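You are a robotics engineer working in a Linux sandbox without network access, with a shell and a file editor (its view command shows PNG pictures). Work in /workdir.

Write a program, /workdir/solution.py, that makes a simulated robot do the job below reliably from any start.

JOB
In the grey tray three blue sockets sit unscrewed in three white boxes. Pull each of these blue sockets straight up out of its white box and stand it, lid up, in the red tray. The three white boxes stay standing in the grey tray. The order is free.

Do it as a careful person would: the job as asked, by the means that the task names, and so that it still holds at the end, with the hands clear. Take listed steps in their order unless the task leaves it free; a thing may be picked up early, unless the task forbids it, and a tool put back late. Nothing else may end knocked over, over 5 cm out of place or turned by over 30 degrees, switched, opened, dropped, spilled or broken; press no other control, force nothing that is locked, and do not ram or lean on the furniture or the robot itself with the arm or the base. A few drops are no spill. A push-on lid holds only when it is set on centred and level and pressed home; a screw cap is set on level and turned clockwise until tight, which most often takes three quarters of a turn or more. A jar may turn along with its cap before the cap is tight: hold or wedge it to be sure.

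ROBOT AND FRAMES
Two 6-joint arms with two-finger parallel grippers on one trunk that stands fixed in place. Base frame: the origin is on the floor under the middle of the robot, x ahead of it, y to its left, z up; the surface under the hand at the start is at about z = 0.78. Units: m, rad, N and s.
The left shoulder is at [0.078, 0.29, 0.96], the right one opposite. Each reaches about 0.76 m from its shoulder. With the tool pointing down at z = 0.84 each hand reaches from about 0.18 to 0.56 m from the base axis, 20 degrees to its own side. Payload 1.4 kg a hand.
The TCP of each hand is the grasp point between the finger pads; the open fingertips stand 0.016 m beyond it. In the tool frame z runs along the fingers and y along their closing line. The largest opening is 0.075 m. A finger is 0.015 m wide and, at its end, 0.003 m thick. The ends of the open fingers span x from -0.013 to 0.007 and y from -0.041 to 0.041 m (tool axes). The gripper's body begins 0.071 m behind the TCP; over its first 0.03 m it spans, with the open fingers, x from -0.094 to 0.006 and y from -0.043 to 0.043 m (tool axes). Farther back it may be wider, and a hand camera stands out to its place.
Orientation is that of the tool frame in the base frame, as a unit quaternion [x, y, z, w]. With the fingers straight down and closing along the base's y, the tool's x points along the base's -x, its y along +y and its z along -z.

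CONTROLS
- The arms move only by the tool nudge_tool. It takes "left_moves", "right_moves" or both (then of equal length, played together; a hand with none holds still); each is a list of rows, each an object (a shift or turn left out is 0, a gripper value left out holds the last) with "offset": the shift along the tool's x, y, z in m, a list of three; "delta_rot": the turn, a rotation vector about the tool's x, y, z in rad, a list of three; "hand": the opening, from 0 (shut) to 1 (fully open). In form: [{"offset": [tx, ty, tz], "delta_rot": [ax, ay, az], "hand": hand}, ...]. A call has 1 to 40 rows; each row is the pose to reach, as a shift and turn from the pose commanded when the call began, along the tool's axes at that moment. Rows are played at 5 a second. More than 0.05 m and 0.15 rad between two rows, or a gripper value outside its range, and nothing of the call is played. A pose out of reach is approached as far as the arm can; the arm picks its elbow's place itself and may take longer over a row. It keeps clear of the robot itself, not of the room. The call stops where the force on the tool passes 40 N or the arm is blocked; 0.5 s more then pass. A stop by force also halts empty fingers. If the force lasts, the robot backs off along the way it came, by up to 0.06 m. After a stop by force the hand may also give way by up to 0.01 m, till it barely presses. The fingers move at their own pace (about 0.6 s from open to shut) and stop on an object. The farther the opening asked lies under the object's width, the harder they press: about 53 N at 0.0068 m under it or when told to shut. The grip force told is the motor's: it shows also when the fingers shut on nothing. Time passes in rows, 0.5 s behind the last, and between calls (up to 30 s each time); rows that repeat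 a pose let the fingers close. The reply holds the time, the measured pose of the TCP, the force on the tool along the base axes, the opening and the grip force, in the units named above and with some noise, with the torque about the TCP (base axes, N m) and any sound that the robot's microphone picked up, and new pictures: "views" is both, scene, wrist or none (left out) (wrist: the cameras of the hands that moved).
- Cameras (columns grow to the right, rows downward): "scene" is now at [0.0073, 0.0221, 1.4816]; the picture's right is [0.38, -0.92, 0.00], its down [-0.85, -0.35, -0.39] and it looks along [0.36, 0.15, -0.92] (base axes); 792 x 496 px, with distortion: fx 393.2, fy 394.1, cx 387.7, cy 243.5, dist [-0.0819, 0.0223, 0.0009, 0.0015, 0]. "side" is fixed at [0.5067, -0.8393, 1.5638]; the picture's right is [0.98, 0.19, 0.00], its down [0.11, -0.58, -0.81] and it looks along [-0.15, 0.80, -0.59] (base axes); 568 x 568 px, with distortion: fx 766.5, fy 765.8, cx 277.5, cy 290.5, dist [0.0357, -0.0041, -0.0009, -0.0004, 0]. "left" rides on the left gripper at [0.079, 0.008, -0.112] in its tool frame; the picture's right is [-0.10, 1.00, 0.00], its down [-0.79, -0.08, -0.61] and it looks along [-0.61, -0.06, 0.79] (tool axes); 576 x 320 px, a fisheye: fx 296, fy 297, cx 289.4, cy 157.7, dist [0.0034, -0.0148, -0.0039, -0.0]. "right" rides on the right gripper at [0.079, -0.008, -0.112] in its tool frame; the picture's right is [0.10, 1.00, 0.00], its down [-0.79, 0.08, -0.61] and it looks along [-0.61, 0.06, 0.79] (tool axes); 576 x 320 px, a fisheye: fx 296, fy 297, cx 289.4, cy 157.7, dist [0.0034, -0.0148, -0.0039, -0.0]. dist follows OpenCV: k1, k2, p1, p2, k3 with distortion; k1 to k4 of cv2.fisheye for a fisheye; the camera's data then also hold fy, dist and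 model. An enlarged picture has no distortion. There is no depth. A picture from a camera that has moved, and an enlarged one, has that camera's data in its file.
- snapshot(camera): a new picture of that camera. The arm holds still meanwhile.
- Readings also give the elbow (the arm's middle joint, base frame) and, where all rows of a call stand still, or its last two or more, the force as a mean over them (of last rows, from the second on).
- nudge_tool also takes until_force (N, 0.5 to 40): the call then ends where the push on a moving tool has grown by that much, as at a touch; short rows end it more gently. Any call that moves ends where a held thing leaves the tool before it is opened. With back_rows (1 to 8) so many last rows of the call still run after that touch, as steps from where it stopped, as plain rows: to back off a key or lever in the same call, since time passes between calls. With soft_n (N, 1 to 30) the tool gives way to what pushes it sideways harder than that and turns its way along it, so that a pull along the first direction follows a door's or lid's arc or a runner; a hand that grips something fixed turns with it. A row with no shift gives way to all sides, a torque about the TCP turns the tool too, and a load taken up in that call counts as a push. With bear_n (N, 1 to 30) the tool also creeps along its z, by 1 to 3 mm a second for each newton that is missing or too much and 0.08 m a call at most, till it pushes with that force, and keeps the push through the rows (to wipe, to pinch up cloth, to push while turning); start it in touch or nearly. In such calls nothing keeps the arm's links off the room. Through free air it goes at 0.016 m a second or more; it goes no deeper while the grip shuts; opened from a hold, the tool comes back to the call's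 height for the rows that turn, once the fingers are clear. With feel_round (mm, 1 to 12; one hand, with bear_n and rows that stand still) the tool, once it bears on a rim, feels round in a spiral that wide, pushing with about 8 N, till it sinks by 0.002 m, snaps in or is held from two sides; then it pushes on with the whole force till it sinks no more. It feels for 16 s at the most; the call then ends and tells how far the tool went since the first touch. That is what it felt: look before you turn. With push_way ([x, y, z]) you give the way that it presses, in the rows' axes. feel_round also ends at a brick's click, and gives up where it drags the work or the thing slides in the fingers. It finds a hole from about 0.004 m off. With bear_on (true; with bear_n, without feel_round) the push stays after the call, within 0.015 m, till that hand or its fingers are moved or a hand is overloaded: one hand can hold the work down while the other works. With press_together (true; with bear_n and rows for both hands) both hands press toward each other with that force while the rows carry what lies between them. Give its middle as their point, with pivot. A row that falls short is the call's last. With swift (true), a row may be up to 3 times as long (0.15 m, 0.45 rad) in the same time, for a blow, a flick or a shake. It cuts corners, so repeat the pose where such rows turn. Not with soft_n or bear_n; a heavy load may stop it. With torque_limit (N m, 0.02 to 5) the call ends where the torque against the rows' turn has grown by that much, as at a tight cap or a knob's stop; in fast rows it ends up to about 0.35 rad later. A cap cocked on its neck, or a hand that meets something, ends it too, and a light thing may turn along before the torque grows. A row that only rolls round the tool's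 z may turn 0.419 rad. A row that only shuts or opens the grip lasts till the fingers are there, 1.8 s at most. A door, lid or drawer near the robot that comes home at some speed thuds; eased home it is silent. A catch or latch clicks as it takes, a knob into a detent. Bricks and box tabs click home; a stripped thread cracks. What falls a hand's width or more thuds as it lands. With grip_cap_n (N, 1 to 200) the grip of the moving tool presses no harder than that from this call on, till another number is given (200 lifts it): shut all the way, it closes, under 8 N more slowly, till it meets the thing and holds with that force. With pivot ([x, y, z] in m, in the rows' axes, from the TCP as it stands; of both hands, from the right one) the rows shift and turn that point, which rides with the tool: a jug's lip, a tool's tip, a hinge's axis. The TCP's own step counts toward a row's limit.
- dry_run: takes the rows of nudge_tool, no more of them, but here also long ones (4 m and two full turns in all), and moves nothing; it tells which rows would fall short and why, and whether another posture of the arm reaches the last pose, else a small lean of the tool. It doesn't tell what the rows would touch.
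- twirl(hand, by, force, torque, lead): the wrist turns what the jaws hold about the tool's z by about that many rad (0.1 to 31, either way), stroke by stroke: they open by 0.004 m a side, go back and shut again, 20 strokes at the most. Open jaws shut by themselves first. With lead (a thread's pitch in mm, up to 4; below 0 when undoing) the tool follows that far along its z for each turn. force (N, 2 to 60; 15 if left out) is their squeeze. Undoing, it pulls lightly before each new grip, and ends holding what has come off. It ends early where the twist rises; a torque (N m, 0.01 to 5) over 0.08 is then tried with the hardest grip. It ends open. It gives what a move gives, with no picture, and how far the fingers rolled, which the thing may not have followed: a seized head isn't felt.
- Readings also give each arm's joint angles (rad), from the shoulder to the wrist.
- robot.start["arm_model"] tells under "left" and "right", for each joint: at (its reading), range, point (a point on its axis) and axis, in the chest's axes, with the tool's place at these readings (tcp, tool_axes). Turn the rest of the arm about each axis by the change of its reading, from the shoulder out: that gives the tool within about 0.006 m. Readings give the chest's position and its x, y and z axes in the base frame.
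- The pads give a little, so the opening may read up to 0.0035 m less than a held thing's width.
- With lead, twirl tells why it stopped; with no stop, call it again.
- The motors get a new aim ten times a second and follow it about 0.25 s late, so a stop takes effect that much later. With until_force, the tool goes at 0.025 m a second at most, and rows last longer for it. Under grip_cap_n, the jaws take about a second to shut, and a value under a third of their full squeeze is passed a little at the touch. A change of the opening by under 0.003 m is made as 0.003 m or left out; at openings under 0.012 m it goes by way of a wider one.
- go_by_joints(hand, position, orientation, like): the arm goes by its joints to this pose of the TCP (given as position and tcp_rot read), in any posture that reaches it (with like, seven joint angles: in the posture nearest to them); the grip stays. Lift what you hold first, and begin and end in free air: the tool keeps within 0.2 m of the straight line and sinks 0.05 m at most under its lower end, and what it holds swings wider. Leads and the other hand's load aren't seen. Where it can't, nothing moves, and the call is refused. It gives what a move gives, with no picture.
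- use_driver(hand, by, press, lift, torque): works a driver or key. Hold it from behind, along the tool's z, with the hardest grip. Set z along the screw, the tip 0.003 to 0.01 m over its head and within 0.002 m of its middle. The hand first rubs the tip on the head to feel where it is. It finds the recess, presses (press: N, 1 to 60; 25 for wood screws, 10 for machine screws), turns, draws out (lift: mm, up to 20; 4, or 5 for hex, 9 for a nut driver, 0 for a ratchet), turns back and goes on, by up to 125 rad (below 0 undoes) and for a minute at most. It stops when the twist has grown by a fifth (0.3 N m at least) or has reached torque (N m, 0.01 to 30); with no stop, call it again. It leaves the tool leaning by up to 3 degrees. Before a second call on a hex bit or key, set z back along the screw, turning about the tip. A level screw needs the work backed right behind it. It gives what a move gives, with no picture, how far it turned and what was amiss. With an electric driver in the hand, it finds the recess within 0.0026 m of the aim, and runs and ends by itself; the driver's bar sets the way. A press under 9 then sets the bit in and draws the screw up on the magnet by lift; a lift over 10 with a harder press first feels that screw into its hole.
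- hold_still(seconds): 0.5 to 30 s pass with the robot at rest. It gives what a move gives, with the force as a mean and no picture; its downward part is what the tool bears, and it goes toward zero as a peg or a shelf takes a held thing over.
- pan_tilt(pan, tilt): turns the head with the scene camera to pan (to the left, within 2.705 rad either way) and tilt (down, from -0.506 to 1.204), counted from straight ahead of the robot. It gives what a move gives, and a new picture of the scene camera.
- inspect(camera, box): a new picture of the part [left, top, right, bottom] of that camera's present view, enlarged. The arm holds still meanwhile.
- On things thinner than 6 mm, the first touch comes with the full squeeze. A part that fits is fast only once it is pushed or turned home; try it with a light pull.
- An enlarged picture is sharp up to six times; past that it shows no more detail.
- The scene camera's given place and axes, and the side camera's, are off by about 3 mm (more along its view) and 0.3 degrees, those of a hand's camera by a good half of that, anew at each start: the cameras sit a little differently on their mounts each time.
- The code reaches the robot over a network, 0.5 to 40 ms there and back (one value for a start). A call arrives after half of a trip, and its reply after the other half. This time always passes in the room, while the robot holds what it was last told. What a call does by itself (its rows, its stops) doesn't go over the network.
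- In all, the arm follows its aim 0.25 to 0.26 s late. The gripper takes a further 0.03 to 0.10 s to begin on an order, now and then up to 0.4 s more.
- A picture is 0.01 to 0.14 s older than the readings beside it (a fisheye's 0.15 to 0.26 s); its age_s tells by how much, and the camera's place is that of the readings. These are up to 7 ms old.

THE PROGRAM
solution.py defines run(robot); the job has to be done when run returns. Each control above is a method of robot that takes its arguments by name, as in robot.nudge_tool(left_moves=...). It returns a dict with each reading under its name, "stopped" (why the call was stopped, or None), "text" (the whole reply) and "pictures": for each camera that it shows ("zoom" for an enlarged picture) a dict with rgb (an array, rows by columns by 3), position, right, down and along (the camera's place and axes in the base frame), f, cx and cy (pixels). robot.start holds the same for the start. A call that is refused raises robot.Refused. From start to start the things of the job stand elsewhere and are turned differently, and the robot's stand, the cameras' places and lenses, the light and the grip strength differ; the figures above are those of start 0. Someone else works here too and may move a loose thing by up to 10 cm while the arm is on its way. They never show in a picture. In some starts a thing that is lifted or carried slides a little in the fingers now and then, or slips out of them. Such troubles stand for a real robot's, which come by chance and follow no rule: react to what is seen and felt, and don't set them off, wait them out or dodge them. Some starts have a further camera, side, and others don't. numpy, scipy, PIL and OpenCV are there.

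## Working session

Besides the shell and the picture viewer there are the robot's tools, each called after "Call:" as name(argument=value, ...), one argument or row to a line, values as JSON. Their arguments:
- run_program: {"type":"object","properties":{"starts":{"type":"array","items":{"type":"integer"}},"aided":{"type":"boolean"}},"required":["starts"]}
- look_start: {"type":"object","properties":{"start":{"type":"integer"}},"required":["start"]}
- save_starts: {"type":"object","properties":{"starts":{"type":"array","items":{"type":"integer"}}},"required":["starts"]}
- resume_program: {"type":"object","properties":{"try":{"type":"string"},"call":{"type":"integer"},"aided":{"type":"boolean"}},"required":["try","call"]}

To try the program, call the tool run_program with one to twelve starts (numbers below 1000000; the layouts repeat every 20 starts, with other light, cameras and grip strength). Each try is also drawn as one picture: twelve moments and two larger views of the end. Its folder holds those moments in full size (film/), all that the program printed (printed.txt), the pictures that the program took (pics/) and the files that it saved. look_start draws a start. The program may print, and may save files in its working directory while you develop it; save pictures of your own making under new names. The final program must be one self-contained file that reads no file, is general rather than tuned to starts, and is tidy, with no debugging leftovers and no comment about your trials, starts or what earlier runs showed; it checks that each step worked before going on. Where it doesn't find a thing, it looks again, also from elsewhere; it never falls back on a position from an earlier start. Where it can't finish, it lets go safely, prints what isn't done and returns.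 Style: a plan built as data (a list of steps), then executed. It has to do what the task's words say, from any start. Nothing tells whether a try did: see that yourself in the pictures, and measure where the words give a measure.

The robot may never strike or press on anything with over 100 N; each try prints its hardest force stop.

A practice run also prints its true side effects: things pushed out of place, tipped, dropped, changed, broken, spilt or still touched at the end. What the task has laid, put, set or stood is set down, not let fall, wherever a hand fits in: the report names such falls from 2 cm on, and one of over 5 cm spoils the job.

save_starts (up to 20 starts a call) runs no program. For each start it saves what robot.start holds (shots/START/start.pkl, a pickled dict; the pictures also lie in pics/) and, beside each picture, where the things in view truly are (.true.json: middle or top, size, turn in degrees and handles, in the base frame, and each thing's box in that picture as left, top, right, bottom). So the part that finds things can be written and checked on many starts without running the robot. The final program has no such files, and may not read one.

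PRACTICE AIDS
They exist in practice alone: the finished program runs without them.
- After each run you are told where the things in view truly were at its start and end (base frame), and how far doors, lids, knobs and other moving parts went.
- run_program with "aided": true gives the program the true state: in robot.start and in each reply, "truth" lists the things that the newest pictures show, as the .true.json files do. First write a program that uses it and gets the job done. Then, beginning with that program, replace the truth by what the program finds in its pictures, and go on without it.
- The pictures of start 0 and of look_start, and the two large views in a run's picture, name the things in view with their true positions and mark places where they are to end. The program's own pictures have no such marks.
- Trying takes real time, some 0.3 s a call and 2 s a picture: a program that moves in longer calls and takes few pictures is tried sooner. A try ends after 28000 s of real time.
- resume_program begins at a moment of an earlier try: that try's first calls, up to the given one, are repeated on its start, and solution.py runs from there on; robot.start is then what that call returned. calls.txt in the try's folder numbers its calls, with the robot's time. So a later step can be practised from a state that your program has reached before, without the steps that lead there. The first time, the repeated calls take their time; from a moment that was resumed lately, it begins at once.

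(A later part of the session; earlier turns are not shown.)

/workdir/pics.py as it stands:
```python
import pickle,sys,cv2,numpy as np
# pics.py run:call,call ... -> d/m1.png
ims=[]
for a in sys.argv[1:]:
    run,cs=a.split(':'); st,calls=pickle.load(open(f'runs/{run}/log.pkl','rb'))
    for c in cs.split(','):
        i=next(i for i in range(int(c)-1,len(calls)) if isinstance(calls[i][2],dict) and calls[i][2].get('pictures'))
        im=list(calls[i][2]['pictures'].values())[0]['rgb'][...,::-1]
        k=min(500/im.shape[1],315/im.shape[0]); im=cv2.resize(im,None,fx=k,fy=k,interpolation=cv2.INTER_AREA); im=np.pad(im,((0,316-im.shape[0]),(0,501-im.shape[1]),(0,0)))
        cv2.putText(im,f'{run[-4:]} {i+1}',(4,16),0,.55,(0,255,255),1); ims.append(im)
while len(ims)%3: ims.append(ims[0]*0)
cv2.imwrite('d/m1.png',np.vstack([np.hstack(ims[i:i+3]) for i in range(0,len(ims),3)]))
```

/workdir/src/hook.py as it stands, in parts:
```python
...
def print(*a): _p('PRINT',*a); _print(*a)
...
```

Call:
run_program(
  starts=[122,123,140,143,146,149,152,155],
)

```text
start 122: the program ran to its end; ended at 540 s after 212 calls; force stops 0; side effects: socket tipped; socket was dropped, not set down; lidded socket was let fall 5 cm into its place; picture: runs/017_start122/film.png
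truly, at the start (base frame, m): lidded socket middle [0.439, 0.094, 0.819], turned -90.0 degrees; red reject tray top [0.318, 0.041, 0.783], turned 93.0 degrees; lidded socket middle [0.516, 0.013, 0.819], turned -90.0 degrees; lidded socket middle [0.516, 0.167, 0.819], turned -90.0 degrees; socket lid middle [0.437, 0.094, 0.836], turned to -0.0 degrees (shut 0.0, open 115.0); socket lid middle [0.514, 0.167, 0.836], turned to -0.0 degrees (shut 0.0, open 115.0); socket box middle [0.438, 0.09, 0.804], turned -90.0 degrees; red reject tray middle [0.318, 0.041, 0.795], turned 93.0 degrees; socket box middle [0.515, 0.165, 0.804], turned -90.0 degrees; grey parts tray middle [0.48, 0.09, 0.787], turned -90.0 degrees; socket lid middle [0.514, 0.013, 0.836], turned to -0.0 degrees (shut 0.0, open 115.0); socket box middle [0.515, 0.015, 0.804], turned -90.0 degrees; cross-head screwdriver middle [0.57, 0.434, 0.792], turned -96.0 degrees; gasket carton front flap middle [0.678, 0.373, 0.858], turned to 8.0 degrees (shut -90.0, open 8.0); gasket carton right flap middle [0.715, 0.301, 0.855], turned to 0.0 degrees (shut -90.0, open 0.0); parts scale tare button middle [0.539, -0.32, 0.799], slid to -0.0 (shut 0.0, open 0.002)
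truly, at the end (base frame, m): lidded socket middle [0.344, -0.007, 0.801], turned -87.0 degrees; red reject tray top [0.318, 0.041, 0.783], turned 93.0 degrees; lidded socket middle [0.339, 0.09, 0.801], turned -87.0 degrees; lidded socket middle [0.441, 0.185, 0.803], turned 83.0 degrees; parts scale tare button middle [0.539, -0.32, 0.799], slid to -0.0 (shut 0.0, open 0.002); cross-head screwdriver middle [0.57, 0.434, 0.792], turned -96.0 degrees; socket lid middle [0.439, 0.185, 0.786], turned to -0.0 degrees (shut 0.0, open 115.0); screw middle [0.581, 0.571, 0.824], turned 91.0 degrees; socket lid middle [0.337, 0.09, 0.818], turned to -0.0 degrees (shut 0.0, open 115.0); socket box middle [0.515, 0.165, 0.804], turned -90.0 degrees; screw middle [0.581, 0.574, 0.786], turned -96.0 degrees; socket lid middle [0.601, 0.562, 0.805], turned to -0.0 degrees (shut 0.0, open 115.0); bin for finished sockets middle [0.63, -0.455, 0.842], turned -90.0 degrees; gasket middle [0.6, 0.574, 0.805], turned -99.0 degrees; lidded socket middle [0.599, 0.579, 0.805], turned -105.0 degrees; screw middle [0.619, 0.574, 0.824], turned -96.0 degrees
truly, parts that move: socket lid turns from 0 (shut) to 115 (open) degrees: -0 at the start, -0 to -0 on the way, -0 at the end; socket lid turns from 0 (shut) to 115 (open) degrees: -0 at the start, -0 to -0 on the way, -0 at the end; socket lid turns from 0 (shut) to 115 (open) degrees: -0 at the start, -0 to -0 on the way, -0 at the end; gasket carton front flap turns from -90 (shut) to 8 (open) degrees: 8 at the start, 8 to 8 on the way, 8 at the end; gasket carton right flap turns from -90 (shut) to 0 (open) degrees: 0 at the start, 0 to 0 on the way, 0 at the end; parts scale tare button slides from 0 (shut) to 2 (open) mm: -0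 at the start, -0 to -0 on the way, -0 at the end; socket lid turns from 0 (shut) to 115 (open) degrees: -0 at the start, -0 to -0 on the way, -0 at the end; socket lid turns from 0 (shut) to 115 (open) degrees: -0 at the start, -0 to -0 on the way, -0 at the end
Looking again: injected slip.
Looking again: something is no longer where the survey showed it.
Looking again: the hand camera does not show the socket where it should be.
Looking again: the hand camera does not show the socket where it should be.
Looking again: the hand camera does not show the socket where it should be.
Not done: 1 of the 3 sockets do not stand in the red tray.

start 123: the program ran to its end; ended at 349 s after 193 calls; force stops 0; side effects: none; picture: runs/017_start123/film.png
truly, at the start (base frame, m): lidded socket middle [0.439, -0.006, 0.819], turned -90.0 degrees; red reject tray top [0.303, -0.047, 0.783], turned -73.0 degrees; lidded socket middle [0.516, -0.087, 0.819], turned -90.0 degrees; lidded socket middle [0.516, 0.067, 0.819], turned -90.0 degrees; socket lid middle [0.437, -0.006, 0.836], turned to -0.0 degrees (shut 0.0, open 115.0); socket box middle [0.438, -0.01, 0.804], turned -90.0 degrees; socket lid middle [0.514, 0.067, 0.836], turned to -0.0 degrees (shut 0.0, open 115.0); red reject tray middle [0.303, -0.047, 0.795], turned -73.0 degrees; socket box middle [0.515, 0.065, 0.804], turned -90.0 degrees; grey parts tray middle [0.48, -0.01, 0.787], turned -90.0 degrees; socket lid middle [0.514, -0.087, 0.836], turned to -0.0 degrees (shut 0.0, open 115.0); socket box middle [0.515, -0.085, 0.804], turned -90.0 degrees; cross-head screwdriver middle [0.57, 0.334, 0.792], turned -96.0 degrees; gasket carton front flap middle [0.678, 0.273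, 0.858], turned to 8.0 degrees (shut -90.0, open 8.0); parts scale tare button middle [0.539, -0.42, 0.799], slid to -0.0 (shut 0.0, open 0.002); gasket carton right flap middle [0.715, 0.201, 0.855], turned to 0.0 degrees (shut -90.0, open 0.0)
truly, at the end (base frame, m): lidded socket middle [0.341, -0.088, 0.801], turned -73.0 degrees; red reject tray top [0.303, -0.047, 0.783], turned -73.0 degrees; lidded socket middle [0.307, 0.005, 0.801], turned -77.0 degrees; lidded socket middle [0.287, -0.051, 0.801], turned 75.0 degrees; socket lid middle [0.339, -0.089, 0.818], turned to -0.0 degrees (shut 0.0, open 115.0); socket lid middle [0.289, -0.052, 0.818], turned to -0.0 degrees (shut 0.0, open 115.0); parts scale tare button middle [0.539, -0.42, 0.799], slid to -0.0 (shut 0.0, open 0.002); cross-head screwdriver middle [0.57, 0.334, 0.792], turned -96.0 degrees; red reject tray middle [0.303, -0.047, 0.795], turned -73.0 degrees; socket lid middle [0.305, 0.005, 0.818], turned to -0.0 degrees (shut 0.0, open 115.0); socket box middle [0.515, -0.085, 0.804], turned -90.0 degrees; socket box middle [0.515, 0.065, 0.804], turned -90.0 degrees; parts scale middle [0.625, -0.365, 0.789], turned -90.0 degrees; socket lid middle [0.601, 0.462, 0.805], turned to -0.0 degrees (shut 0.0, open 115.0); lidded socket middle [0.599, 0.479, 0.805], turned -105.0 degrees; socket box middle [0.44, -0.01, 0.804], turned -92.0 degrees
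truly, parts that move: socket lid turns from 0 (shut) to 115 (open) degrees: -0 at the start, -0 to -0 on the way, -0 at the end; socket lid turns from 0 (shut) to 115 (open) degrees: -0 at the start, -0 to -0 on the way, -0 at the end; socket lid turns from 0 (shut) to 115 (open) degrees: -0 at the start, -0 to -0 on the way, -0 at the end; gasket carton front flap turns from -90 (shut) to 8 (open) degrees: 8 at the start, 8 to 8 on the way, 8 at the end; parts scale tare button slides from 0 (shut) to 2 (open) mm: -0 at the start, -0 to -0 on the way, -0 at the end; gasket carton right flap turns from -90 (shut) to 0 (open) degrees: 0 at the start, 0 to 0 on the way, 0 at the end; socket lid turns from 0 (shut) to 115 (open) degrees: -0 at the start, -0 to -0 on the way, -0 at the end; socket lid turns from 0 (shut) to 115 (open) degrees: -0 at the start, -0 to -0 on the way, -0 at the end
Looking again: injected slip.
Looking again: something is no longer where the survey showed it.
Looking again: something is no longer where the survey showed it.
Done: the 3 sockets stand in the red tray.

start 140: the program ran to its end; ended at 416 s after 229 calls; force stops 0; side effects: none; picture: runs/017_start140/film.png
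truly, at the start (base frame, m): lidded socket middle [0.489, 0.044, 0.819], turned -90.0 degrees; red reject tray top [0.345, 0.067, 0.783], turned 93.0 degrees; lidded socket middle [0.566, -0.037, 0.819], turned -90.0 degrees; lidded socket middle [0.566, 0.117, 0.819], turned -90.0 degrees; red reject tray middle [0.345, 0.067, 0.795], turned 93.0 degrees; socket lid middle [0.487, 0.044, 0.836], turned to -0.0 degrees (shut 0.0, open 115.0); socket box middle [0.488, 0.04, 0.804], turned -90.0 degrees; socket lid middle [0.564, -0.037, 0.836], turned to -0.0 degrees (shut 0.0, open 115.0); socket box middle [0.565, -0.035, 0.804], turned -90.0 degrees; grey parts tray middle [0.53, 0.04, 0.787], turned -90.0 degrees; socket lid middle [0.564, 0.117, 0.836], turned to -0.0 degrees (shut 0.0, open 115.0); socket box middle [0.565, 0.115, 0.804], turned -90.0 degrees; parts scale tare button middle [0.589, -0.37, 0.799], slid to -0.0 (shut 0.0, open 0.002); cross-head screwdriver middle [0.62, 0.384, 0.792], turned -96.0 degrees; parts scale middle [0.675, -0.315, 0.789], turned -90.0 degrees
truly, at the end (base frame, m): lidded socket middle [0.365, 0.018, 0.801], turned -88.0 degrees; red reject tray top [0.34, 0.067, 0.783], turned 92.0 degrees; lidded socket middle [0.325, 0.066, 0.801], turned -57.0 degrees; lidded socket middle [0.363, 0.117, 0.801], turned -89.0 degrees; socket lid middle [0.361, 0.117, 0.818], turned to -0.0 degrees (shut 0.0, open 115.0); socket lid middle [0.324, 0.065, 0.818], turned to -0.0 degrees (shut 0.0, open 115.0); red reject tray middle [0.34, 0.067, 0.795], turned 92.0 degrees; socket lid middle [0.363, 0.018, 0.818], turned to -0.0 degrees (shut 0.0, open 115.0); parts scale tare button middle [0.589, -0.37, 0.799], slid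 to -0.0 (shut 0.0, open 0.002); cross-head screwdriver middle [0.62, 0.384, 0.792], turned -96.0 degrees; socket box middle [0.489, 0.04, 0.804], turned -90.0 degrees; socket box middle [0.565, 0.115, 0.804], turned -90.0 degrees; grey parts tray middle [0.53, 0.04, 0.787], turned -90.0 degrees; parts scale middle [0.675, -0.315, 0.789], turned -90.0 degrees; socket box middle [0.565, -0.037, 0.804], turned -90.0 degrees
truly, parts that move: socket lid turns from 0 (shut) to 115 (open) degrees: -0 at the start, -0 to -0 on the way, -0 at the end; socket lid turns from 0 (shut) to 115 (open) degrees: -0 at the start, -0 to -0 on the way, -0 at the end; socket lid turns from 0 (shut) to 115 (open) degrees: -0 at the start, -0 to -0 on the way, -0 at the end; parts scale tare button slides from 0 (shut) to 2 (open) mm: -0 at the start, -0 to -0 on the way, -0 at the end; socket lid turns from 0 (shut) to 115 (open) degrees: -0 at the start, -0 to -0 on the way, -0 at the end; gasket carton right flap turns from -90 (shut) to 0 (open) degrees: 0 at the start, 0 to 0 on the way, 0 at the end; gasket carton front flap turns from -90 (shut) to 8 (open) degrees: 8 at the start, 8 to 8 on the way, 8 at the end; socket lid turns from 0 (shut) to 115 (open) degrees: -0 at the start, -0 to -0 on the way, -0 at the end
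Looking again: injected slip.
Looking again: the hand camera does not show the socket where it should be.
Looking again: the fingers did not close on the socket as planned.
Done: the 3 sockets stand in the red tray.

start 143: the program ran to its end; ended at 396 s after 179 calls; force stops 0; side effects: socket tipped; lidded socket was let fall 4 cm into its place; picture: runs/017_start143/film.png
truly, at the start (base frame, m): lidded socket middle [0.439, -0.006, 0.819], turned -90.0 degrees; red reject tray top [0.303, -0.047, 0.783], turned -73.0 degrees; lidded socket middle [0.516, -0.087, 0.819], turned -90.0 degrees; lidded socket middle [0.516, 0.067, 0.819], turned -90.0 degrees; socket lid middle [0.437, -0.006, 0.836], turned to -0.0 degrees (shut 0.0, open 115.0); socket box middle [0.438, -0.01, 0.804], turned -90.0 degrees; socket lid middle [0.514, 0.067, 0.836], turned to -0.0 degrees (shut 0.0, open 115.0); red reject tray middle [0.303, -0.047, 0.795], turned -73.0 degrees; socket lid middle [0.514, -0.087, 0.836], turned to -0.0 degrees (shut 0.0, open 115.0); socket box middle [0.515, 0.065, 0.804], turned -90.0 degrees; grey parts tray middle [0.48, -0.01, 0.787], turned -90.0 degrees; socket box middle [0.515, -0.085, 0.804], turned -90.0 degrees; parts scale tare button middle [0.539, -0.42, 0.799], slid to -0.0 (shut 0.0, open 0.002); cross-head screwdriver middle [0.57, 0.334, 0.792], turned -96.0 degrees; parts scale middle [0.625, -0.365, 0.789], turned -90.0 degrees; gasket carton front flap middle [0.678, 0.273, 0.858], turned to 8.0 degrees (shut -90.0, open 8.0)
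truly, at the end (base frame, m): lidded socket middle [0.39, -0.079, 0.81], turned 107.0 degrees; red reject tray top [0.302, -0.048, 0.783], turned -74.0 degrees; lidded socket middle [0.337, -0.089, 0.801], turned -73.0 degrees; lidded socket middle [0.309, 0.006, 0.801], turned -74.0 degrees; parts scale tare button middle [0.539, -0.42, 0.799], slid to -0.0 (shut 0.0, open 0.002); socket lid middle [0.335, -0.089, 0.818], turned to -0.0 degrees (shut 0.0, open 115.0); cross-head screwdriver middle [0.57, 0.334, 0.792], turned -96.0 degrees; socket lid middle [0.601, 0.462, 0.805], turned to -0.0 degrees (shut 0.0, open 115.0); lidded socket middle [0.599, 0.479, 0.805], turned -105.0 degrees; socket lid middle [0.373, -0.084, 0.809], turned to -0.0 degrees (shut 0.0, open 115.0); socket with one screw standing middle [0.6, 0.495, 0.805], turned -100.0 degrees; parts scale middle [0.625, -0.365, 0.789], turned -90.0 degrees; bin for finished sockets middle [0.63, -0.555, 0.842], turned -90.0 degrees; red reject tray middle [0.302, -0.048, 0.795], turned -74.0 degrees; gland carton front flap middle [0.682, 0.426, 0.857], turned to 11.0 degrees (shut -90.0, open 11.0); socket lid middle [0.308, 0.006, 0.818], turned to -0.0 degrees (shut 0.0, open 115.0)
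truly, parts that move: socket lid turns from 0 (shut) to 115 (open) degrees: -0 at the start, -0 to -0 on the way, -0 at the end; socket lid turns from 0 (shut) to 115 (open) degrees: -0 at the start, -0 to -0 on the way, -0 at the end; socket lid turns from 0 (shut) to 115 (open) degrees: -0 at the start, -0 to -0 on the way, -0 at the end; parts scale tare button slides from 0 (shut) to 2 (open) mm: -0 at the start, -0 to -0 on the way, -0 at the end; gasket carton front flap turns from -90 (shut) to 8 (open) degrees: 8 at the start, 8 to 8 on the way, 8 at the end; socket lid turns from 0 (shut) to 115 (open) degrees: -0 at the start, -0 to -0 on the way, -0 at the end; gasket carton right flap turns from -90 (shut) to 0 (open) degrees: 0 at the start, 0 to 0 on the way, 0 at the end; socket lid turns from 0 (shut) to 115 (open) degrees: -0 at the start, -0 to -0 on the way, -0 at the end
Looking again: injected slip.
Looking again: something is no longer where the survey showed it.
Looking again: something is no longer where the survey showed it.
Looking again: a socket is not to be seen.
Not done: 1 of the 3 sockets do not stand in the red tray.

start 146: the program ran to its end; ended at 146 s after 99 calls; force stops 0; side effects: socket was dropped, not set down; lidded socket was let fall 5 cm into its place; picture: runs/017_start146/film.png
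truly, at the start (base frame, m): lidded socket middle [0.439, 0.044, 0.819], turned -90.0 degrees; red reject tray top [0.314, 0.116, 0.783], turned 86.0 degrees; lidded socket middle [0.516, -0.037, 0.819], turned -90.0 degrees; lidded socket middle [0.516, 0.117, 0.819], turned -90.0 degrees; red reject tray middle [0.314, 0.116, 0.795], turned 86.0 degrees; socket lid middle [0.437, 0.044, 0.836], turned to -0.0 degrees (shut 0.0, open 115.0); socket lid middle [0.514, 0.117, 0.836], turned to -0.0 degrees (shut 0.0, open 115.0); socket box middle [0.438, 0.04, 0.804], turned -90.0 degrees; socket box middle [0.515, 0.115, 0.804], turned -90.0 degrees; socket lid middle [0.514, -0.037, 0.836], turned to -0.0 degrees (shut 0.0, open 115.0); socket box middle [0.515, -0.035, 0.804], turned -90.0 degrees; grey parts tray middle [0.48, 0.04, 0.787], turned -90.0 degrees; cross-head screwdriver middle [0.57, 0.384, 0.792], turned -96.0 degrees; gasket carton front flap middle [0.678, 0.323, 0.858], turned to 8.0 degrees (shut -90.0, open 8.0); gasket carton right flap middle [0.715, 0.251, 0.855], turned to 0.0 degrees (shut -90.0, open 0.0); socket lid middle [0.601, 0.512, 0.805], turned to -0.0 degrees (shut 0.0, open 115.0)
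truly, at the end (base frame, m): lidded socket middle [0.341, 0.163, 0.801], turned -95.0 degrees; red reject tray top [0.314, 0.116, 0.783], turned 86.0 degrees; lidded socket middle [0.298, 0.114, 0.801], turned -62.0 degrees; lidded socket middle [0.335, 0.066, 0.801], turned -94.0 degrees; socket lid middle [0.339, 0.163, 0.818], turned to -0.0 degrees (shut 0.0, open 115.0); socket lid middle [0.296, 0.113, 0.818], turned to -0.0 degrees (shut 0.0, open 115.0); red reject tray middle [0.314, 0.116, 0.795], turned 86.0 degrees; socket lid middle [0.333, 0.066, 0.818], turned to -0.0 degrees (shut 0.0, open 115.0); parts scale tare button middle [0.539, -0.37, 0.799], slid to -0.0 (shut 0.0, open 0.002); cross-head screwdriver middle [0.57, 0.384, 0.792], turned -96.0 degrees; socket box middle [0.515, 0.115, 0.804], turned -90.0 degrees; socket box middle [0.437, 0.041, 0.804], turned -89.0 degrees; parts scale middle [0.625, -0.315, 0.789], turned -90.0 degrees; screw middle [0.58, 0.521, 0.824], turned 91.0 degrees; grey parts tray middle [0.48, 0.04, 0.787], turned -90.0 degrees; socket box middle [0.515, -0.035, 0.804], turned -90.0 degrees
truly, parts that move: socket lid turns from 0 (shut) to 115 (open) degrees: -0 at the start, -0 to -0 on the way, -0 at the end; socket lid turns from 0 (shut) to 115 (open) degrees: -0 at the start, -0 to -0 on the way, -0 at the end; socket lid turns from 0 (shut) to 115 (open) degrees: -0 at the start, -0 to -0 on the way, -0 at the end; gasket carton front flap turns from -90 (shut) to 8 (open) degrees: 8 at the start, 8 to 8 on the way, 8 at the end; gasket carton right flap turns from -90 (shut) to 0 (open) degrees: 0 at the start, 0 to 0 on the way, 0 at the end; socket lid turns from 0 (shut) to 115 (open) degrees: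 -0 at the start, -0 to -0 on the way, -0 at the end; parts scale tare button slides from 0 (shut) to 2 (open) mm: -0 at the start, -0 to -0 on the way, -0 at the end; socket lid turns from 0 (shut) to 115 (open) degrees: -0 at the start, -0 to -0 on the way, -0 at the end
Looking again: injected slip.
Done: the 3 sockets stand in the red tray.

start 149: the program ran to its end; ended at 354 s after 244 calls; force stops 0; side effects: none; picture: runs/017_start149/film.png
truly, at the start (base frame, m): lidded socket middle [0.489, -0.006, 0.819], turned -90.0 degrees; red reject tray top [0.355, 0.03, 0.783], turned -77.0 degrees; lidded socket middle [0.566, -0.087, 0.819], turned -90.0 degrees; lidded socket middle [0.566, 0.067, 0.819], turned -90.0 degrees; red reject tray middle [0.355, 0.03, 0.795], turned -77.0 degrees; socket lid middle [0.487, -0.006, 0.836], turned to -0.0 degrees (shut 0.0, open 115.0); socket box middle [0.488, -0.01, 0.804], turned -90.0 degrees; socket lid middle [0.564, -0.087, 0.836], turned to -0.0 degrees (shut 0.0, open 115.0); socket lid middle [0.564, 0.067, 0.836], turned to -0.0 degrees (shut 0.0, open 115.0); socket box middle [0.565, -0.085, 0.804], turned -90.0 degrees; socket box middle [0.565, 0.065, 0.804], turned -90.0 degrees; grey parts tray middle [0.53, -0.01, 0.787], turned -90.0 degrees; cross-head screwdriver middle [0.62, 0.334, 0.792], turned -96.0 degrees; parts scale tare button middle [0.589, -0.42, 0.799], slid to -0.0 (shut 0.0, open 0.002)
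truly, at the end (base frame, m): lidded socket middle [0.386, -0.013, 0.801], turned -76.0 degrees; red reject tray top [0.356, 0.028, 0.783], turned -77.0 degrees; lidded socket middle [0.348, 0.023, 0.803], turned -117.0 degrees; lidded socket middle [0.375, 0.087, 0.803], turned -62.0 degrees; socket lid middle [0.372, 0.085, 0.82], turned to -0.0 degrees (shut 0.0, open 115.0); socket lid middle [0.346, 0.025, 0.819], turned to -0.0 degrees (shut 0.0, open 115.0); red reject tray middle [0.356, 0.028, 0.795], turned -77.0 degrees; socket lid middle [0.384, -0.014, 0.818], turned to -0.0 degrees (shut 0.0, open 115.0); parts scale tare button middle [0.589, -0.42, 0.799], slid to -0.0 (shut 0.0, open 0.002); cross-head screwdriver middle [0.62, 0.334, 0.792], turned -96.0 degrees; socket box middle [0.565, -0.085, 0.804], turned -90.0 degrees; socket box middle [0.495, -0.01, 0.804], turned -87.0 degrees; socket box middle [0.565, 0.065, 0.804], turned -90.0 degrees; socket lid middle [0.651, 0.462, 0.805], turned to -0.0 degrees (shut 0.0, open 115.0); parts scale middle [0.675, -0.365, 0.789], turned -90.0 degrees; lidded socket middle [0.649, 0.479, 0.805], turned -105.0 degrees
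truly, parts that move: socket lid turns from 0 (shut) to 115 (open) degrees: -0 at the start, -0 to -0 on the way, -0 at the end; socket lid turns from 0 (shut) to 115 (open) degrees: -0 at the start, -0 to -0 on the way, -0 at the end; socket lid turns from 0 (shut) to 115 (open) degrees: -0 at the start, -0 to -0 on the way, -0 at the end; parts scale tare button slides from 0 (shut) to 2 (open) mm: -0 at the start, -0 to -0 on the way, -0 at the end; socket lid turns from 0 (shut) to 115 (open) degrees: -0 at the start, -0 to -0 on the way, -0 at the end; gasket carton right flap turns from -90 (shut) to 0 (open) degrees: 0 at the start, 0 to 0 on the way, 0 at the end; gasket carton front flap turns from -90 (shut) to 8 (open) degrees: 8 at the start, 8 to 8 on the way, 8 at the end; socket lid turns from 0 (shut) to 115 (open) degrees: -0 at the start, -0 to -0 on the way, -0 at the end
Looking again: injected slip.
Looking again: something is no longer where the survey showed it.
Looking again: something is no longer where the survey showed it.
Looking again: something is no longer where the survey showed it.
Done: the 3 sockets stand in the red tray.

start 152: the program ran to its end; ended at 329 s after 184 calls; force stops 0; side effects: none; picture: runs/017_start152/film.png
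truly, at the start (base frame, m): lidded socket middle [0.489, 0.044, 0.819], turned -90.0 degrees; red reject tray top [0.336, 0.029, 0.783], turned -98.0 degrees; lidded socket middle [0.566, -0.037, 0.819], turned -90.0 degrees; lidded socket middle [0.566, 0.117, 0.819], turned -90.0 degrees; red reject tray middle [0.336, 0.029, 0.795], turned -98.0 degrees; socket lid middle [0.487, 0.044, 0.836], turned to -0.0 degrees (shut 0.0, open 115.0); socket box middle [0.488, 0.04, 0.804], turned -90.0 degrees; socket lid middle [0.564, 0.117, 0.836], turned to -0.0 degrees (shut 0.0, open 115.0); socket lid middle [0.564, -0.037, 0.836], turned to -0.0 degrees (shut 0.0, open 115.0); grey parts tray middle [0.53, 0.04, 0.787], turned -90.0 degrees; socket box middle [0.565, 0.115, 0.804], turned -90.0 degrees; socket box middle [0.565, -0.035, 0.804], turned -90.0 degrees; cross-head screwdriver middle [0.62, 0.384, 0.792], turned -96.0 degrees; parts scale tare button middle [0.589, -0.37, 0.799], slid to -0.0 (shut 0.0, open 0.002); parts scale middle [0.675, -0.315, 0.789], turned -90.0 degrees
truly, at the end (base frame, m): lidded socket middle [0.367, 0.074, 0.801], turned -99.0 degrees; red reject tray top [0.336, 0.029, 0.783], turned -98.0 degrees; lidded socket middle [0.318, 0.03, 0.801], turned 112.0 degrees; lidded socket middle [0.352, -0.023, 0.801], turned -99.0 degrees; socket lid middle [0.365, 0.074, 0.818], turned to -0.0 degrees (shut 0.0, open 115.0); socket lid middle [0.35, -0.022, 0.818], turned to -0.0 degrees (shut 0.0, open 115.0); socket lid middle [0.32, 0.031, 0.818], turned to -0.0 degrees (shut 0.0, open 115.0); parts scale tare button middle [0.589, -0.37, 0.799], slid to -0.0 (shut 0.0, open 0.002); red reject tray middle [0.336,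 0.029, 0.795], turned -98.0 degrees; cross-head screwdriver middle [0.62, 0.384, 0.792], turned -96.0 degrees; socket box middle [0.487, 0.042, 0.804], turned -90.0 degrees; socket box middle [0.565, 0.115, 0.804], turned -90.0 degrees; screw middle [0.631, 0.521, 0.824], turned 91.0 degrees; grey parts tray middle [0.53, 0.04, 0.787], turned -90.0 degrees; parts scale middle [0.675, -0.315, 0.789], turned -90.0 degrees; socket box middle [0.565, -0.035, 0.804], turned -90.0 degrees
truly, parts that move: socket lid turns from 0 (shut) to 115 (open) degrees: -0 at the start, -0 to -0 on the way, -0 at the end; socket lid turns from 0 (shut) to 115 (open) degrees: -0 at the start, -0 to -0 on the way, -0 at the end; socket lid turns from 0 (shut) to 115 (open) degrees: -0 at the start, -0 to -0 on the way, -0 at the end; parts scale tare button slides from 0 (shut) to 2 (open) mm: -0 at the start, -0 to -0 on the way, -0 at the end; socket lid turns from 0 (shut) to 115 (open) degrees: -0 at the start, -0 to -0 on the way, -0 at the end; gasket carton right flap turns from -90 (shut) to 0 (open) degrees: 0 at the start, 0 to 0 on the way, 0 at the end; gasket carton front flap turns from -90 (shut) to 8 (open) degrees: 8 at the start, 8 to 8 on the way, 8 at the end; socket lid turns from 0 (shut) to 115 (open) degrees: -0 at the start, -0 to -0 on the way, -0 at the end
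Looking again: injected slip.
Looking again: the hand camera does not show the socket where it should be.
Done: the 3 sockets stand in the red tray.

start 155: the program ran to its end; ended at 478 s after 166 calls; force stops 0; side effects: socket tipped; lidded socket was let fall 4 cm into its place; picture: runs/017_start155/film.png
truly, at the start (base frame, m): lidded socket middle [0.539, 0.094, 0.819], turned -90.0 degrees; red reject tray top [0.393, 0.102, 0.783], turned -82.0 degrees; lidded socket middle [0.616, 0.013, 0.819], turned -90.0 degrees; lidded socket middle [0.616, 0.167, 0.819], turned -90.0 degrees; red reject tray middle [0.393, 0.102, 0.795], turned -82.0 degrees; socket lid middle [0.537, 0.094, 0.836], turned to -0.0 degrees (shut 0.0, open 115.0); socket box middle [0.538, 0.09, 0.804], turned -90.0 degrees; socket lid middle [0.614, 0.167, 0.836], turned to -0.0 degrees (shut 0.0, open 115.0); grey parts tray middle [0.58, 0.09, 0.787], turned -90.0 degrees; socket box middle [0.615, 0.165, 0.804], turned -90.0 degrees; socket lid middle [0.614, 0.013, 0.836], turned to -0.0 degrees (shut 0.0, open 115.0); socket box middle [0.615, 0.015, 0.804], turned -90.0 degrees; cross-head screwdriver middle [0.67, 0.434, 0.792], turned -96.0 degrees; parts scale tare button middle [0.639, -0.32, 0.799], slid to -0.0 (shut 0.0, open 0.002)
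truly, at the end (base frame, m): lidded socket middle [0.371, 0.088, 0.808], turned -118.0 degrees; red reject tray top [0.389, 0.102, 0.783], turned -82.0 degrees; lidded socket middle [0.616, 0.013, 0.819], turned -90.0 degrees; lidded socket middle [0.616, 0.167, 0.819], turned -90.0 degrees; red reject tray middle [0.389, 0.102, 0.795], turned -82.0 degrees; socket lid middle [0.367, 0.085, 0.792], turned to -0.0 degrees (shut 0.0, open 115.0); parts scale tare button middle [0.639, -0.32, 0.799], slid to -0.0 (shut 0.0, open 0.002); cross-head screwdriver middle [0.67, 0.434, 0.792], turned -96.0 degrees; socket lid middle [0.614, 0.167, 0.836], turned to -0.0 degrees (shut 0.0, open 115.0)
truly, parts that move: socket lid turns from 0 (shut) to 115 (open) degrees: -0 at the start, -0 to -0 on the way, -0 at the end; socket lid turns from 0 (shut) to 115 (open) degrees: -0 at the start, -0 to -0 on the way, -0 at the end; socket lid turns from 0 (shut) to 115 (open) degrees: -0 at the start, -0 to -0 on the way, -0 at the end; parts scale tare button slides from 0 (shut) to 2 (open) mm: -0 at the start, -0 to -0 on the way, -0 at the end; gasket carton right flap turns from -90 (shut) to 0 (open) degrees: 0 at the start, 0 to 0 on the way, 0 at the end; gasket carton front flap turns from -90 (shut) to 8 (open) degrees: 8 at the start, 8 to 8 on the way, 8 at the end; socket lid turns from 0 (shut) to 115 (open) degrees: -0 at the start, -0 to -0 on the way, -0 at the end; socket lid turns from 0 (shut) to 115 (open) degrees: -0 at the start, -0 to -0 on the way, -0 at the end
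Looking again: the fingers did not close on the socket as planned.
Looking again: injected slip.
Looking again: the hand camera does not show the socket where it should be.
Looking again: the hand camera does not show the socket where it should be.
Looking again: the hand camera does not show the socket where it should be.
Looking again: the hand camera does not show the socket where it should be.
Not done: 3 of the 3 sockets do not stand in the red tray.
```

```bash
cd /workdir && sed -n '1,/INJECT/p' runs/017_start155/trace.txt | cut -c1-150 | head -24; for s in 155 122; do echo == $s;  sed -n '/INJECT/,$p' runs/017_start$s/trace.txt | grep -E 'PRINT|righting|see_socket|anchor|APPROACH|SET_ASIDE' | cut -c1-170 | head -12; done; echo == 143;  sed -n '/INJECT/,$p' runs/017_start143/trace.txt | grep -E 'PRINT|survey|locate|APPROACH|SET_ASIDE' | cut -c1-170 | head -14; echo == 149; sed -n '/INJECT/,$p' runs/017_start149/trace.txt | grep -E 'PRINT|survey|MISS|APPROACH|SET_ASIDE' | cut -c1-190
```

```text
BACKOFF 0 False
  calibrate left True [  81.8    6.9 -115.1]
  calibrate right True [  77.4   -8.5 -112.6]
survey tray [396.5 103.0 810 98.2] waiting [[541.9 95.1 825 0.2] [618.7 168.5 825 -0.2] [618.9 14.1 825 0.1]] standing []
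APPROACH call 7 
   !! 8 dry_run None {'every row is in reach': ''}
  glide 9 l [0.6 -1.2 3.1 0.2 -0.3 -0.1]
  see_socket 11 [1.11 0.95 1.07 0.9] [-0.7 0.2 1.0 -0.3 -0.4 -0.2] tip [-20.7   8.4  43.9]
  anchor [-0.7 -6.8 5.6 -1.0 -2.3 3.3] E [-1.4 7.1 5.6 0.5 2.3 3.4]
   !! 12 dry_run None {'every row is in reach': ''}
  glide 13 l [1.9 -0.3 2.0 -0.4 -0.3 0.1]
  glide 14 l [0.9 -1.8 1.0 -0.2 -0.3 0.1]
GRIP call 14 'left' 'tilt' 25 'yaw' 180
  see_socket 15 [1.08 0.93 1.05 0.9] [-0.6 0.5 -0.4 -0.2 -0.2 -0.1] tip [-2.3  1.3  8. ]
  trim x 2 [0.1 -0.5 0.6 -0.1 -0.2 0.2]
  fingers 0 0.046 55.1 fr [[-1.0 1.0 -4.0 1.0 1.0 0.0] [7.0 12.0 7.0 7.0 7.0 6.0]]
PRINT Looking again: the fingers did not close on the socket as planned.
BACKOFF 18 False
  fingers 0.054 0.054 0.1 fr [[-1.0 1.0 -4.0 1.0 1.0 0.0] [7.0 12.0 7.0 7.0 7.0 6.0]]
  fingers 0.075 0.075 0.0 fr [[-1.0 2.0 -7.0 2.0 1.0 0.0] [7.0 11.0 8.0 7.0 7.0 6.0]]
survey tray [396.5 103.0 810 98.2] waiting [[541.9 97.7 825 -1.0] [618.7 168.5 825 -0.2] [618.9 14.1 825 0.1]] standing []
APPROACH call 25 
   !! 26 dry_run None {'every row is in reach': ''}
  glide 27 l [-0.0 -0.1 -1.7 -0.1 -0.1 0.0]
== 155
PRINT Looking again: injected slip.
APPROACH_FALLEN call 55 
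  righting [374.3 88.5 801 148.7 'lean161'] [-0.3  -0.11 -0.95] left 0.035500000000000004 pick 30 32 [0.43 0.3 -0.85] end -90 45 [-0.0 0.71 -0.71] [460.0 340.0 812 -2.9 '
  anchor [-6.2 -5.3 0.4 0.0 0.0 0.0] E [-8.0 8.9 10.7 0.5 2.2 3.3]
  righting [374.3 88.5 801 146.0 'lean159'] [-0.32 -0.16 -0.93] left 0.035500000000000004 pick 28 29 [0.43 0.23 -0.88] end -90 45 [-0.0 0.71 -0.71] [460.0 340.0 812 -2.9 
  see_socket 64 [0.27 0.22 0.4 0.32] [0.2 1.1 0.7 0.1 0.0 -0.1] tip [ 16.1 -29.9 -31.7]
  anchor [0.2 1.1 0.7 0.1 0.0 -0.1] E [-7.0 8.2 10.9 0.5 2.2 3.2]
PRINT Looking again: the hand camera does not show the socket where it should be.
APPROACH_FALLEN call 84 
  righting [374.2 88.5 801 148.5 'lean161'] [-0.3  -0.11 -0.95] left 0.035500000000000004 pick 29 31 [0.43 0.3 -0.85] end -90 45 [-0.0 0.71 -0.71] [460.0 340.0 812 -2.9 '
  anchor [0.4 -0.7 -1.1 0.0 0.0 0.0] E [-7.6 9.0 10.0 0.5 2.2 3.2]
  righting [374.2 88.5 801 146.4 'lean159'] [-0.32 -0.16 -0.93] left 0.035500000000000004 pick 28 29 [0.43 0.23 -0.87] end -90 45 [-0.0 0.71 -0.71] [460.0 340.0 812 -2.9 
== 122
PRINT Looking again: injected slip.
APPROACH_FALLEN call 111 
  righting [440.8 189.5 795 -7.2 'lean179'] [ 0.    0.01 -1.  ] left 0.035500000000000004 pick -67 49 [0.3 -0.7 -0.65] end -120 50 [0.38 0.66 -0.64] [460.0 340.0 812 -24.
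PRINT Looking again: something is no longer where the survey showed it.
APPROACH_FALLEN call 128 
  righting [439.7 188.6 795 -7.3 'lean179'] [-0.    0.01 -1.  ] left 0.035500000000000004 pick -67 49 [0.29 -0.7 -0.65] end -120 50 [0.38 0.66 -0.64] [460.0 340.0 812 -24
  anchor [4.4 -22.8 -2.3 0.0 0.0 0.0] E [15.3 9.1 -19.9 0.1 -1.2 3.1]
  righting [439.7 188.6 795 -2.5 'lean175'] [ 0.07  0.05 -1.  ] left 0.035500000000000004 pick -93 47 [0.01 -0.73 -0.68] end -120 45 [0.35 0.61 -0.71] [460.0 340.0 805 -3
  see_socket 137 [0.29 0.31 0.11 0.11] [5.1 9.6 5.0 1.8 2.8 -1.2] tip [ -9.4 -34.8 -35.1]
  anchor [5.1 9.6 5.0 1.8 2.8 -1.2] E [14.2 0.5 -9.4 -2.8 -2.9 4.3]
PRINT Looking again: the hand camera does not show the socket where it should be.
APPROACH_FALLEN call 155 
== 143
PRINT Looking again: injected slip.
  locate 28 0.41 [372.1 -74.6 853 -2.9 'lean107'] [-0.96 -0.01 -0.29]
  locate 28 0.61 [408.1 -84.4 784 45.3 'lean103'] [-0.97 -0.06 -0.23]
  locate 33 0.5 [373.0 -74.4 851 1.5 'lean107'] [-0.96 -0.01 -0.29]
  locate 33 0.7 [412.1 -86.5 774 -138.0 'lean102'] [-0.98 -0.06 -0.21]
  locate 36 0.39 [383.2 -80.7 834 -1.1 'lean108'] [-0.95  0.   -0.3 ]
  locate 36 0.59 [403.4 -83.3 793 -128.7 'lean102'] [-0.98 -0.07 -0.2 ]
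survey tray [302.9 -42.9 810 107.0] waiting [[515.4 -82.8 825 0.1] [516.1 71.4 825 0.2] [392.2 -81.1 811 -138.0 'lean102']] standing []
APPROACH_FALLEN call 36 
  locate 40 0.4 [399.9 -78.5 818 -147.7 'lean122'] [-0.85 -0.02 -0.53]
PRINT Looking again: something is no longer where the survey showed it.
  locate 52 0.41 [378.2 -76.3 841 -0.3 'lean107'] [-0.96 -0.01 -0.29]
  locate 52 0.57 [398.6 -81.1 801 -125.9 'lean103'] [-0.97 -0.08 -0.23]
  locate 57 0.47 [374.5 -75.2 847 0.8 'lean107'] [-0.96 -0.01 -0.29]
== 149
PRINT Looking again: injected slip.
survey tray [356.1 30.5 810 102.8] waiting [[566.1 67.0 825 -0.2] [429.7 8.2 825 18.6]] standing [[-48.1 -20.0 -3 -89.1]]
APPROACH call 65 
PRINT Looking again: something is no longer where the survey showed it.
survey tray [356.1 30.5 810 102.8] waiting [[566.1 67.0 825 -0.2] [429.6 8.1 825 18.6]] standing [[-48.1 -20.0 -3 -89.0]]
APPROACH call 75 
PRINT Looking again: something is no longer where the survey showed it.
survey tray [356.1 30.5 810 102.8] waiting [[566.1 67.0 825 -0.2] [429.6 8.1 825 18.7]] standing [[-48.1 -20.0 -3 -89.1]]
APPROACH call 85 
  MISS [-0.1 0.0 0.5 0.2 0.1 0.1]
survey tray [356.1 30.5 810 102.9] waiting [[428.9 10.4 825 21.0]] standing [[49.5 -23.7 -3 89.5] [-48.2 -20.1 -3 -89.1]]
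APPROACH call 125 
PRINT Looking again: something is no longer where the survey showed it.
survey tray [356.1 30.5 810 102.9] waiting [[428.9 10.4 825 21.0]] standing [[49.6 -23.7 -3 89.5] [-48.1 -20.1 -3 -89.1]]
APPROACH call 134 
  MISS [7.4 -6.7 8.9 0.2 2.9 -0.3]
survey tray [357.3 29.0 810 102.9] waiting [] standing [[52.1 -31.7 -3 -75.9] [-47.7 -19.5 -3 -88.5] [-2.7 8.3 -3 -129.8]]
PRINT Done: the 3 sockets stand in the red tray.
```

```bash
cd /workdir && sed -n '25,36p' runs/017_start155/trace.txt | cut -c1-150; python - <<'E'
import pickle
st,c=pickle.load(open('runs/017_start155/log.pkl','rb'))
for i in range(13,20):
    n,k,o=c[i]; print(i+1,n,{a:o.get(a) for a in('time','left_position','left_opening','left_grip_force','left_wrist_force','left_wrist_torque')})
E
grep -h 'fingers 0 ' runs/01[2567]*/trace.txt | awk '{print $3}' | sort | uniq -c | awk '{printf "%s:%s ",$2,$1}'; python pics.py 017_start155:15,33,37 017_start155:64,68 017_start143:40
```

```text
  see_socket 29 [1.13 0.97 1.06 0.88] [-0.4 0.2 0.8 -0.3 -0.4 -0.2] tip [-20.3   0.8  53.1]
  anchor [-0.3 -0.7 0.1 0.0 0.2 -0.1] E [-1.5 7.8 5.8 0.5 2.2 3.3]
   !! 30 dry_run None {'every row is in reach': ''}
  glide 31 l [0.2 -1.8 1.0 -0.3 -0.4 -0.1]
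  glide 32 l [-1.3 0.1 -2.1 -0.1 0.2 -0.2]
GRIP call 32 'left' 'tilt' 25 'yaw' 180
  see_socket 33 [1.09 0.94 1.05 0.9] [0.3 0.6 0.9 -0.2 -0.3 -0.0] tip [-0.8 -0.8  9.8]
  trim x 1 [-0.4 0.5 0.2 -0.3 -0.1 -0.2]
  fingers 0 0.043 56.6 fr [[-1.0 -1.0 -0.0 -3.0 -0.0 1.0] [7.0 11.0 7.0 7.0 7.0 6.0]]
PULL call 35 
  shade 137
  glide 36 l [1.1 -0.5 0.7 -0.1 -0.3 -0.0]
14 nudge_tool {'time': 22.3, 'left_position': [0.5349, 0.0904, 0.8543], 'left_opening': 0.075, 'left_grip_force': 0.0, 'left_wrist_force': [-6.1, 3.0, -0.7], 'left_wrist_torque': [0.01, 0.02, 0.08]}
15 inspect {'time': None, 'left_position': None, 'left_opening': None, 'left_grip_force': None, 'left_wrist_force': None, 'left_wrist_torque': None}
16 nudge_tool {'time': 23.7, 'left_position': [0.5338, 0.088, 0.8506], 'left_opening': 0.075, 'left_grip_force': 0.1, 'left_wrist_force': [3.8, -1.3, 0.8], 'left_wrist_torque': [0.08, 0.02, -0.02]}
17 nudge_tool {'time': 24.9, 'left_position': [0.5342, 0.0897, 0.8513], 'left_opening': 0.075, 'left_grip_force': 0.1, 'left_wrist_force': [4.6, -2.2, -1.2], 'left_wrist_torque': [0.01, 0.04, 0.01]}
18 nudge_tool {'time': 26.5, 'left_position': [0.534, 0.0896, 0.8512], 'left_opening': 0.046, 'left_grip_force': 55.1, 'left_wrist_force': [-4.1, 2.0, 0.2], 'left_wrist_torque': [-0.03, -0.01, 0.0]}
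19 nudge_tool {'time': 27.7, 'left_position': [0.5338, 0.0894, 0.8512], 'left_opening': 0.054, 'left_grip_force': 0.1, 'left_wrist_force': [-1.4, 0.9, -0.8], 'left_wrist_torque': [-0.02, 0.04, 0.05]}
20 nudge_tool {'time': 30.5, 'left_position': [0.5322, 0.0901, 0.8943], 'left_opening': 0.054, 'left_grip_force': 0.0, 'left_wrist_force': [0.8, 0.0, -1.5], 'left_wrist_torque': [-0.02, -0.02, 0.0]}
0.0428:10 0.0429:30 0.043:59 0.0431:2 0.046:1 0.0461:1 0.0485:1 0.0488:1 0.0489:1 0.049:2 0.0491:2 
```

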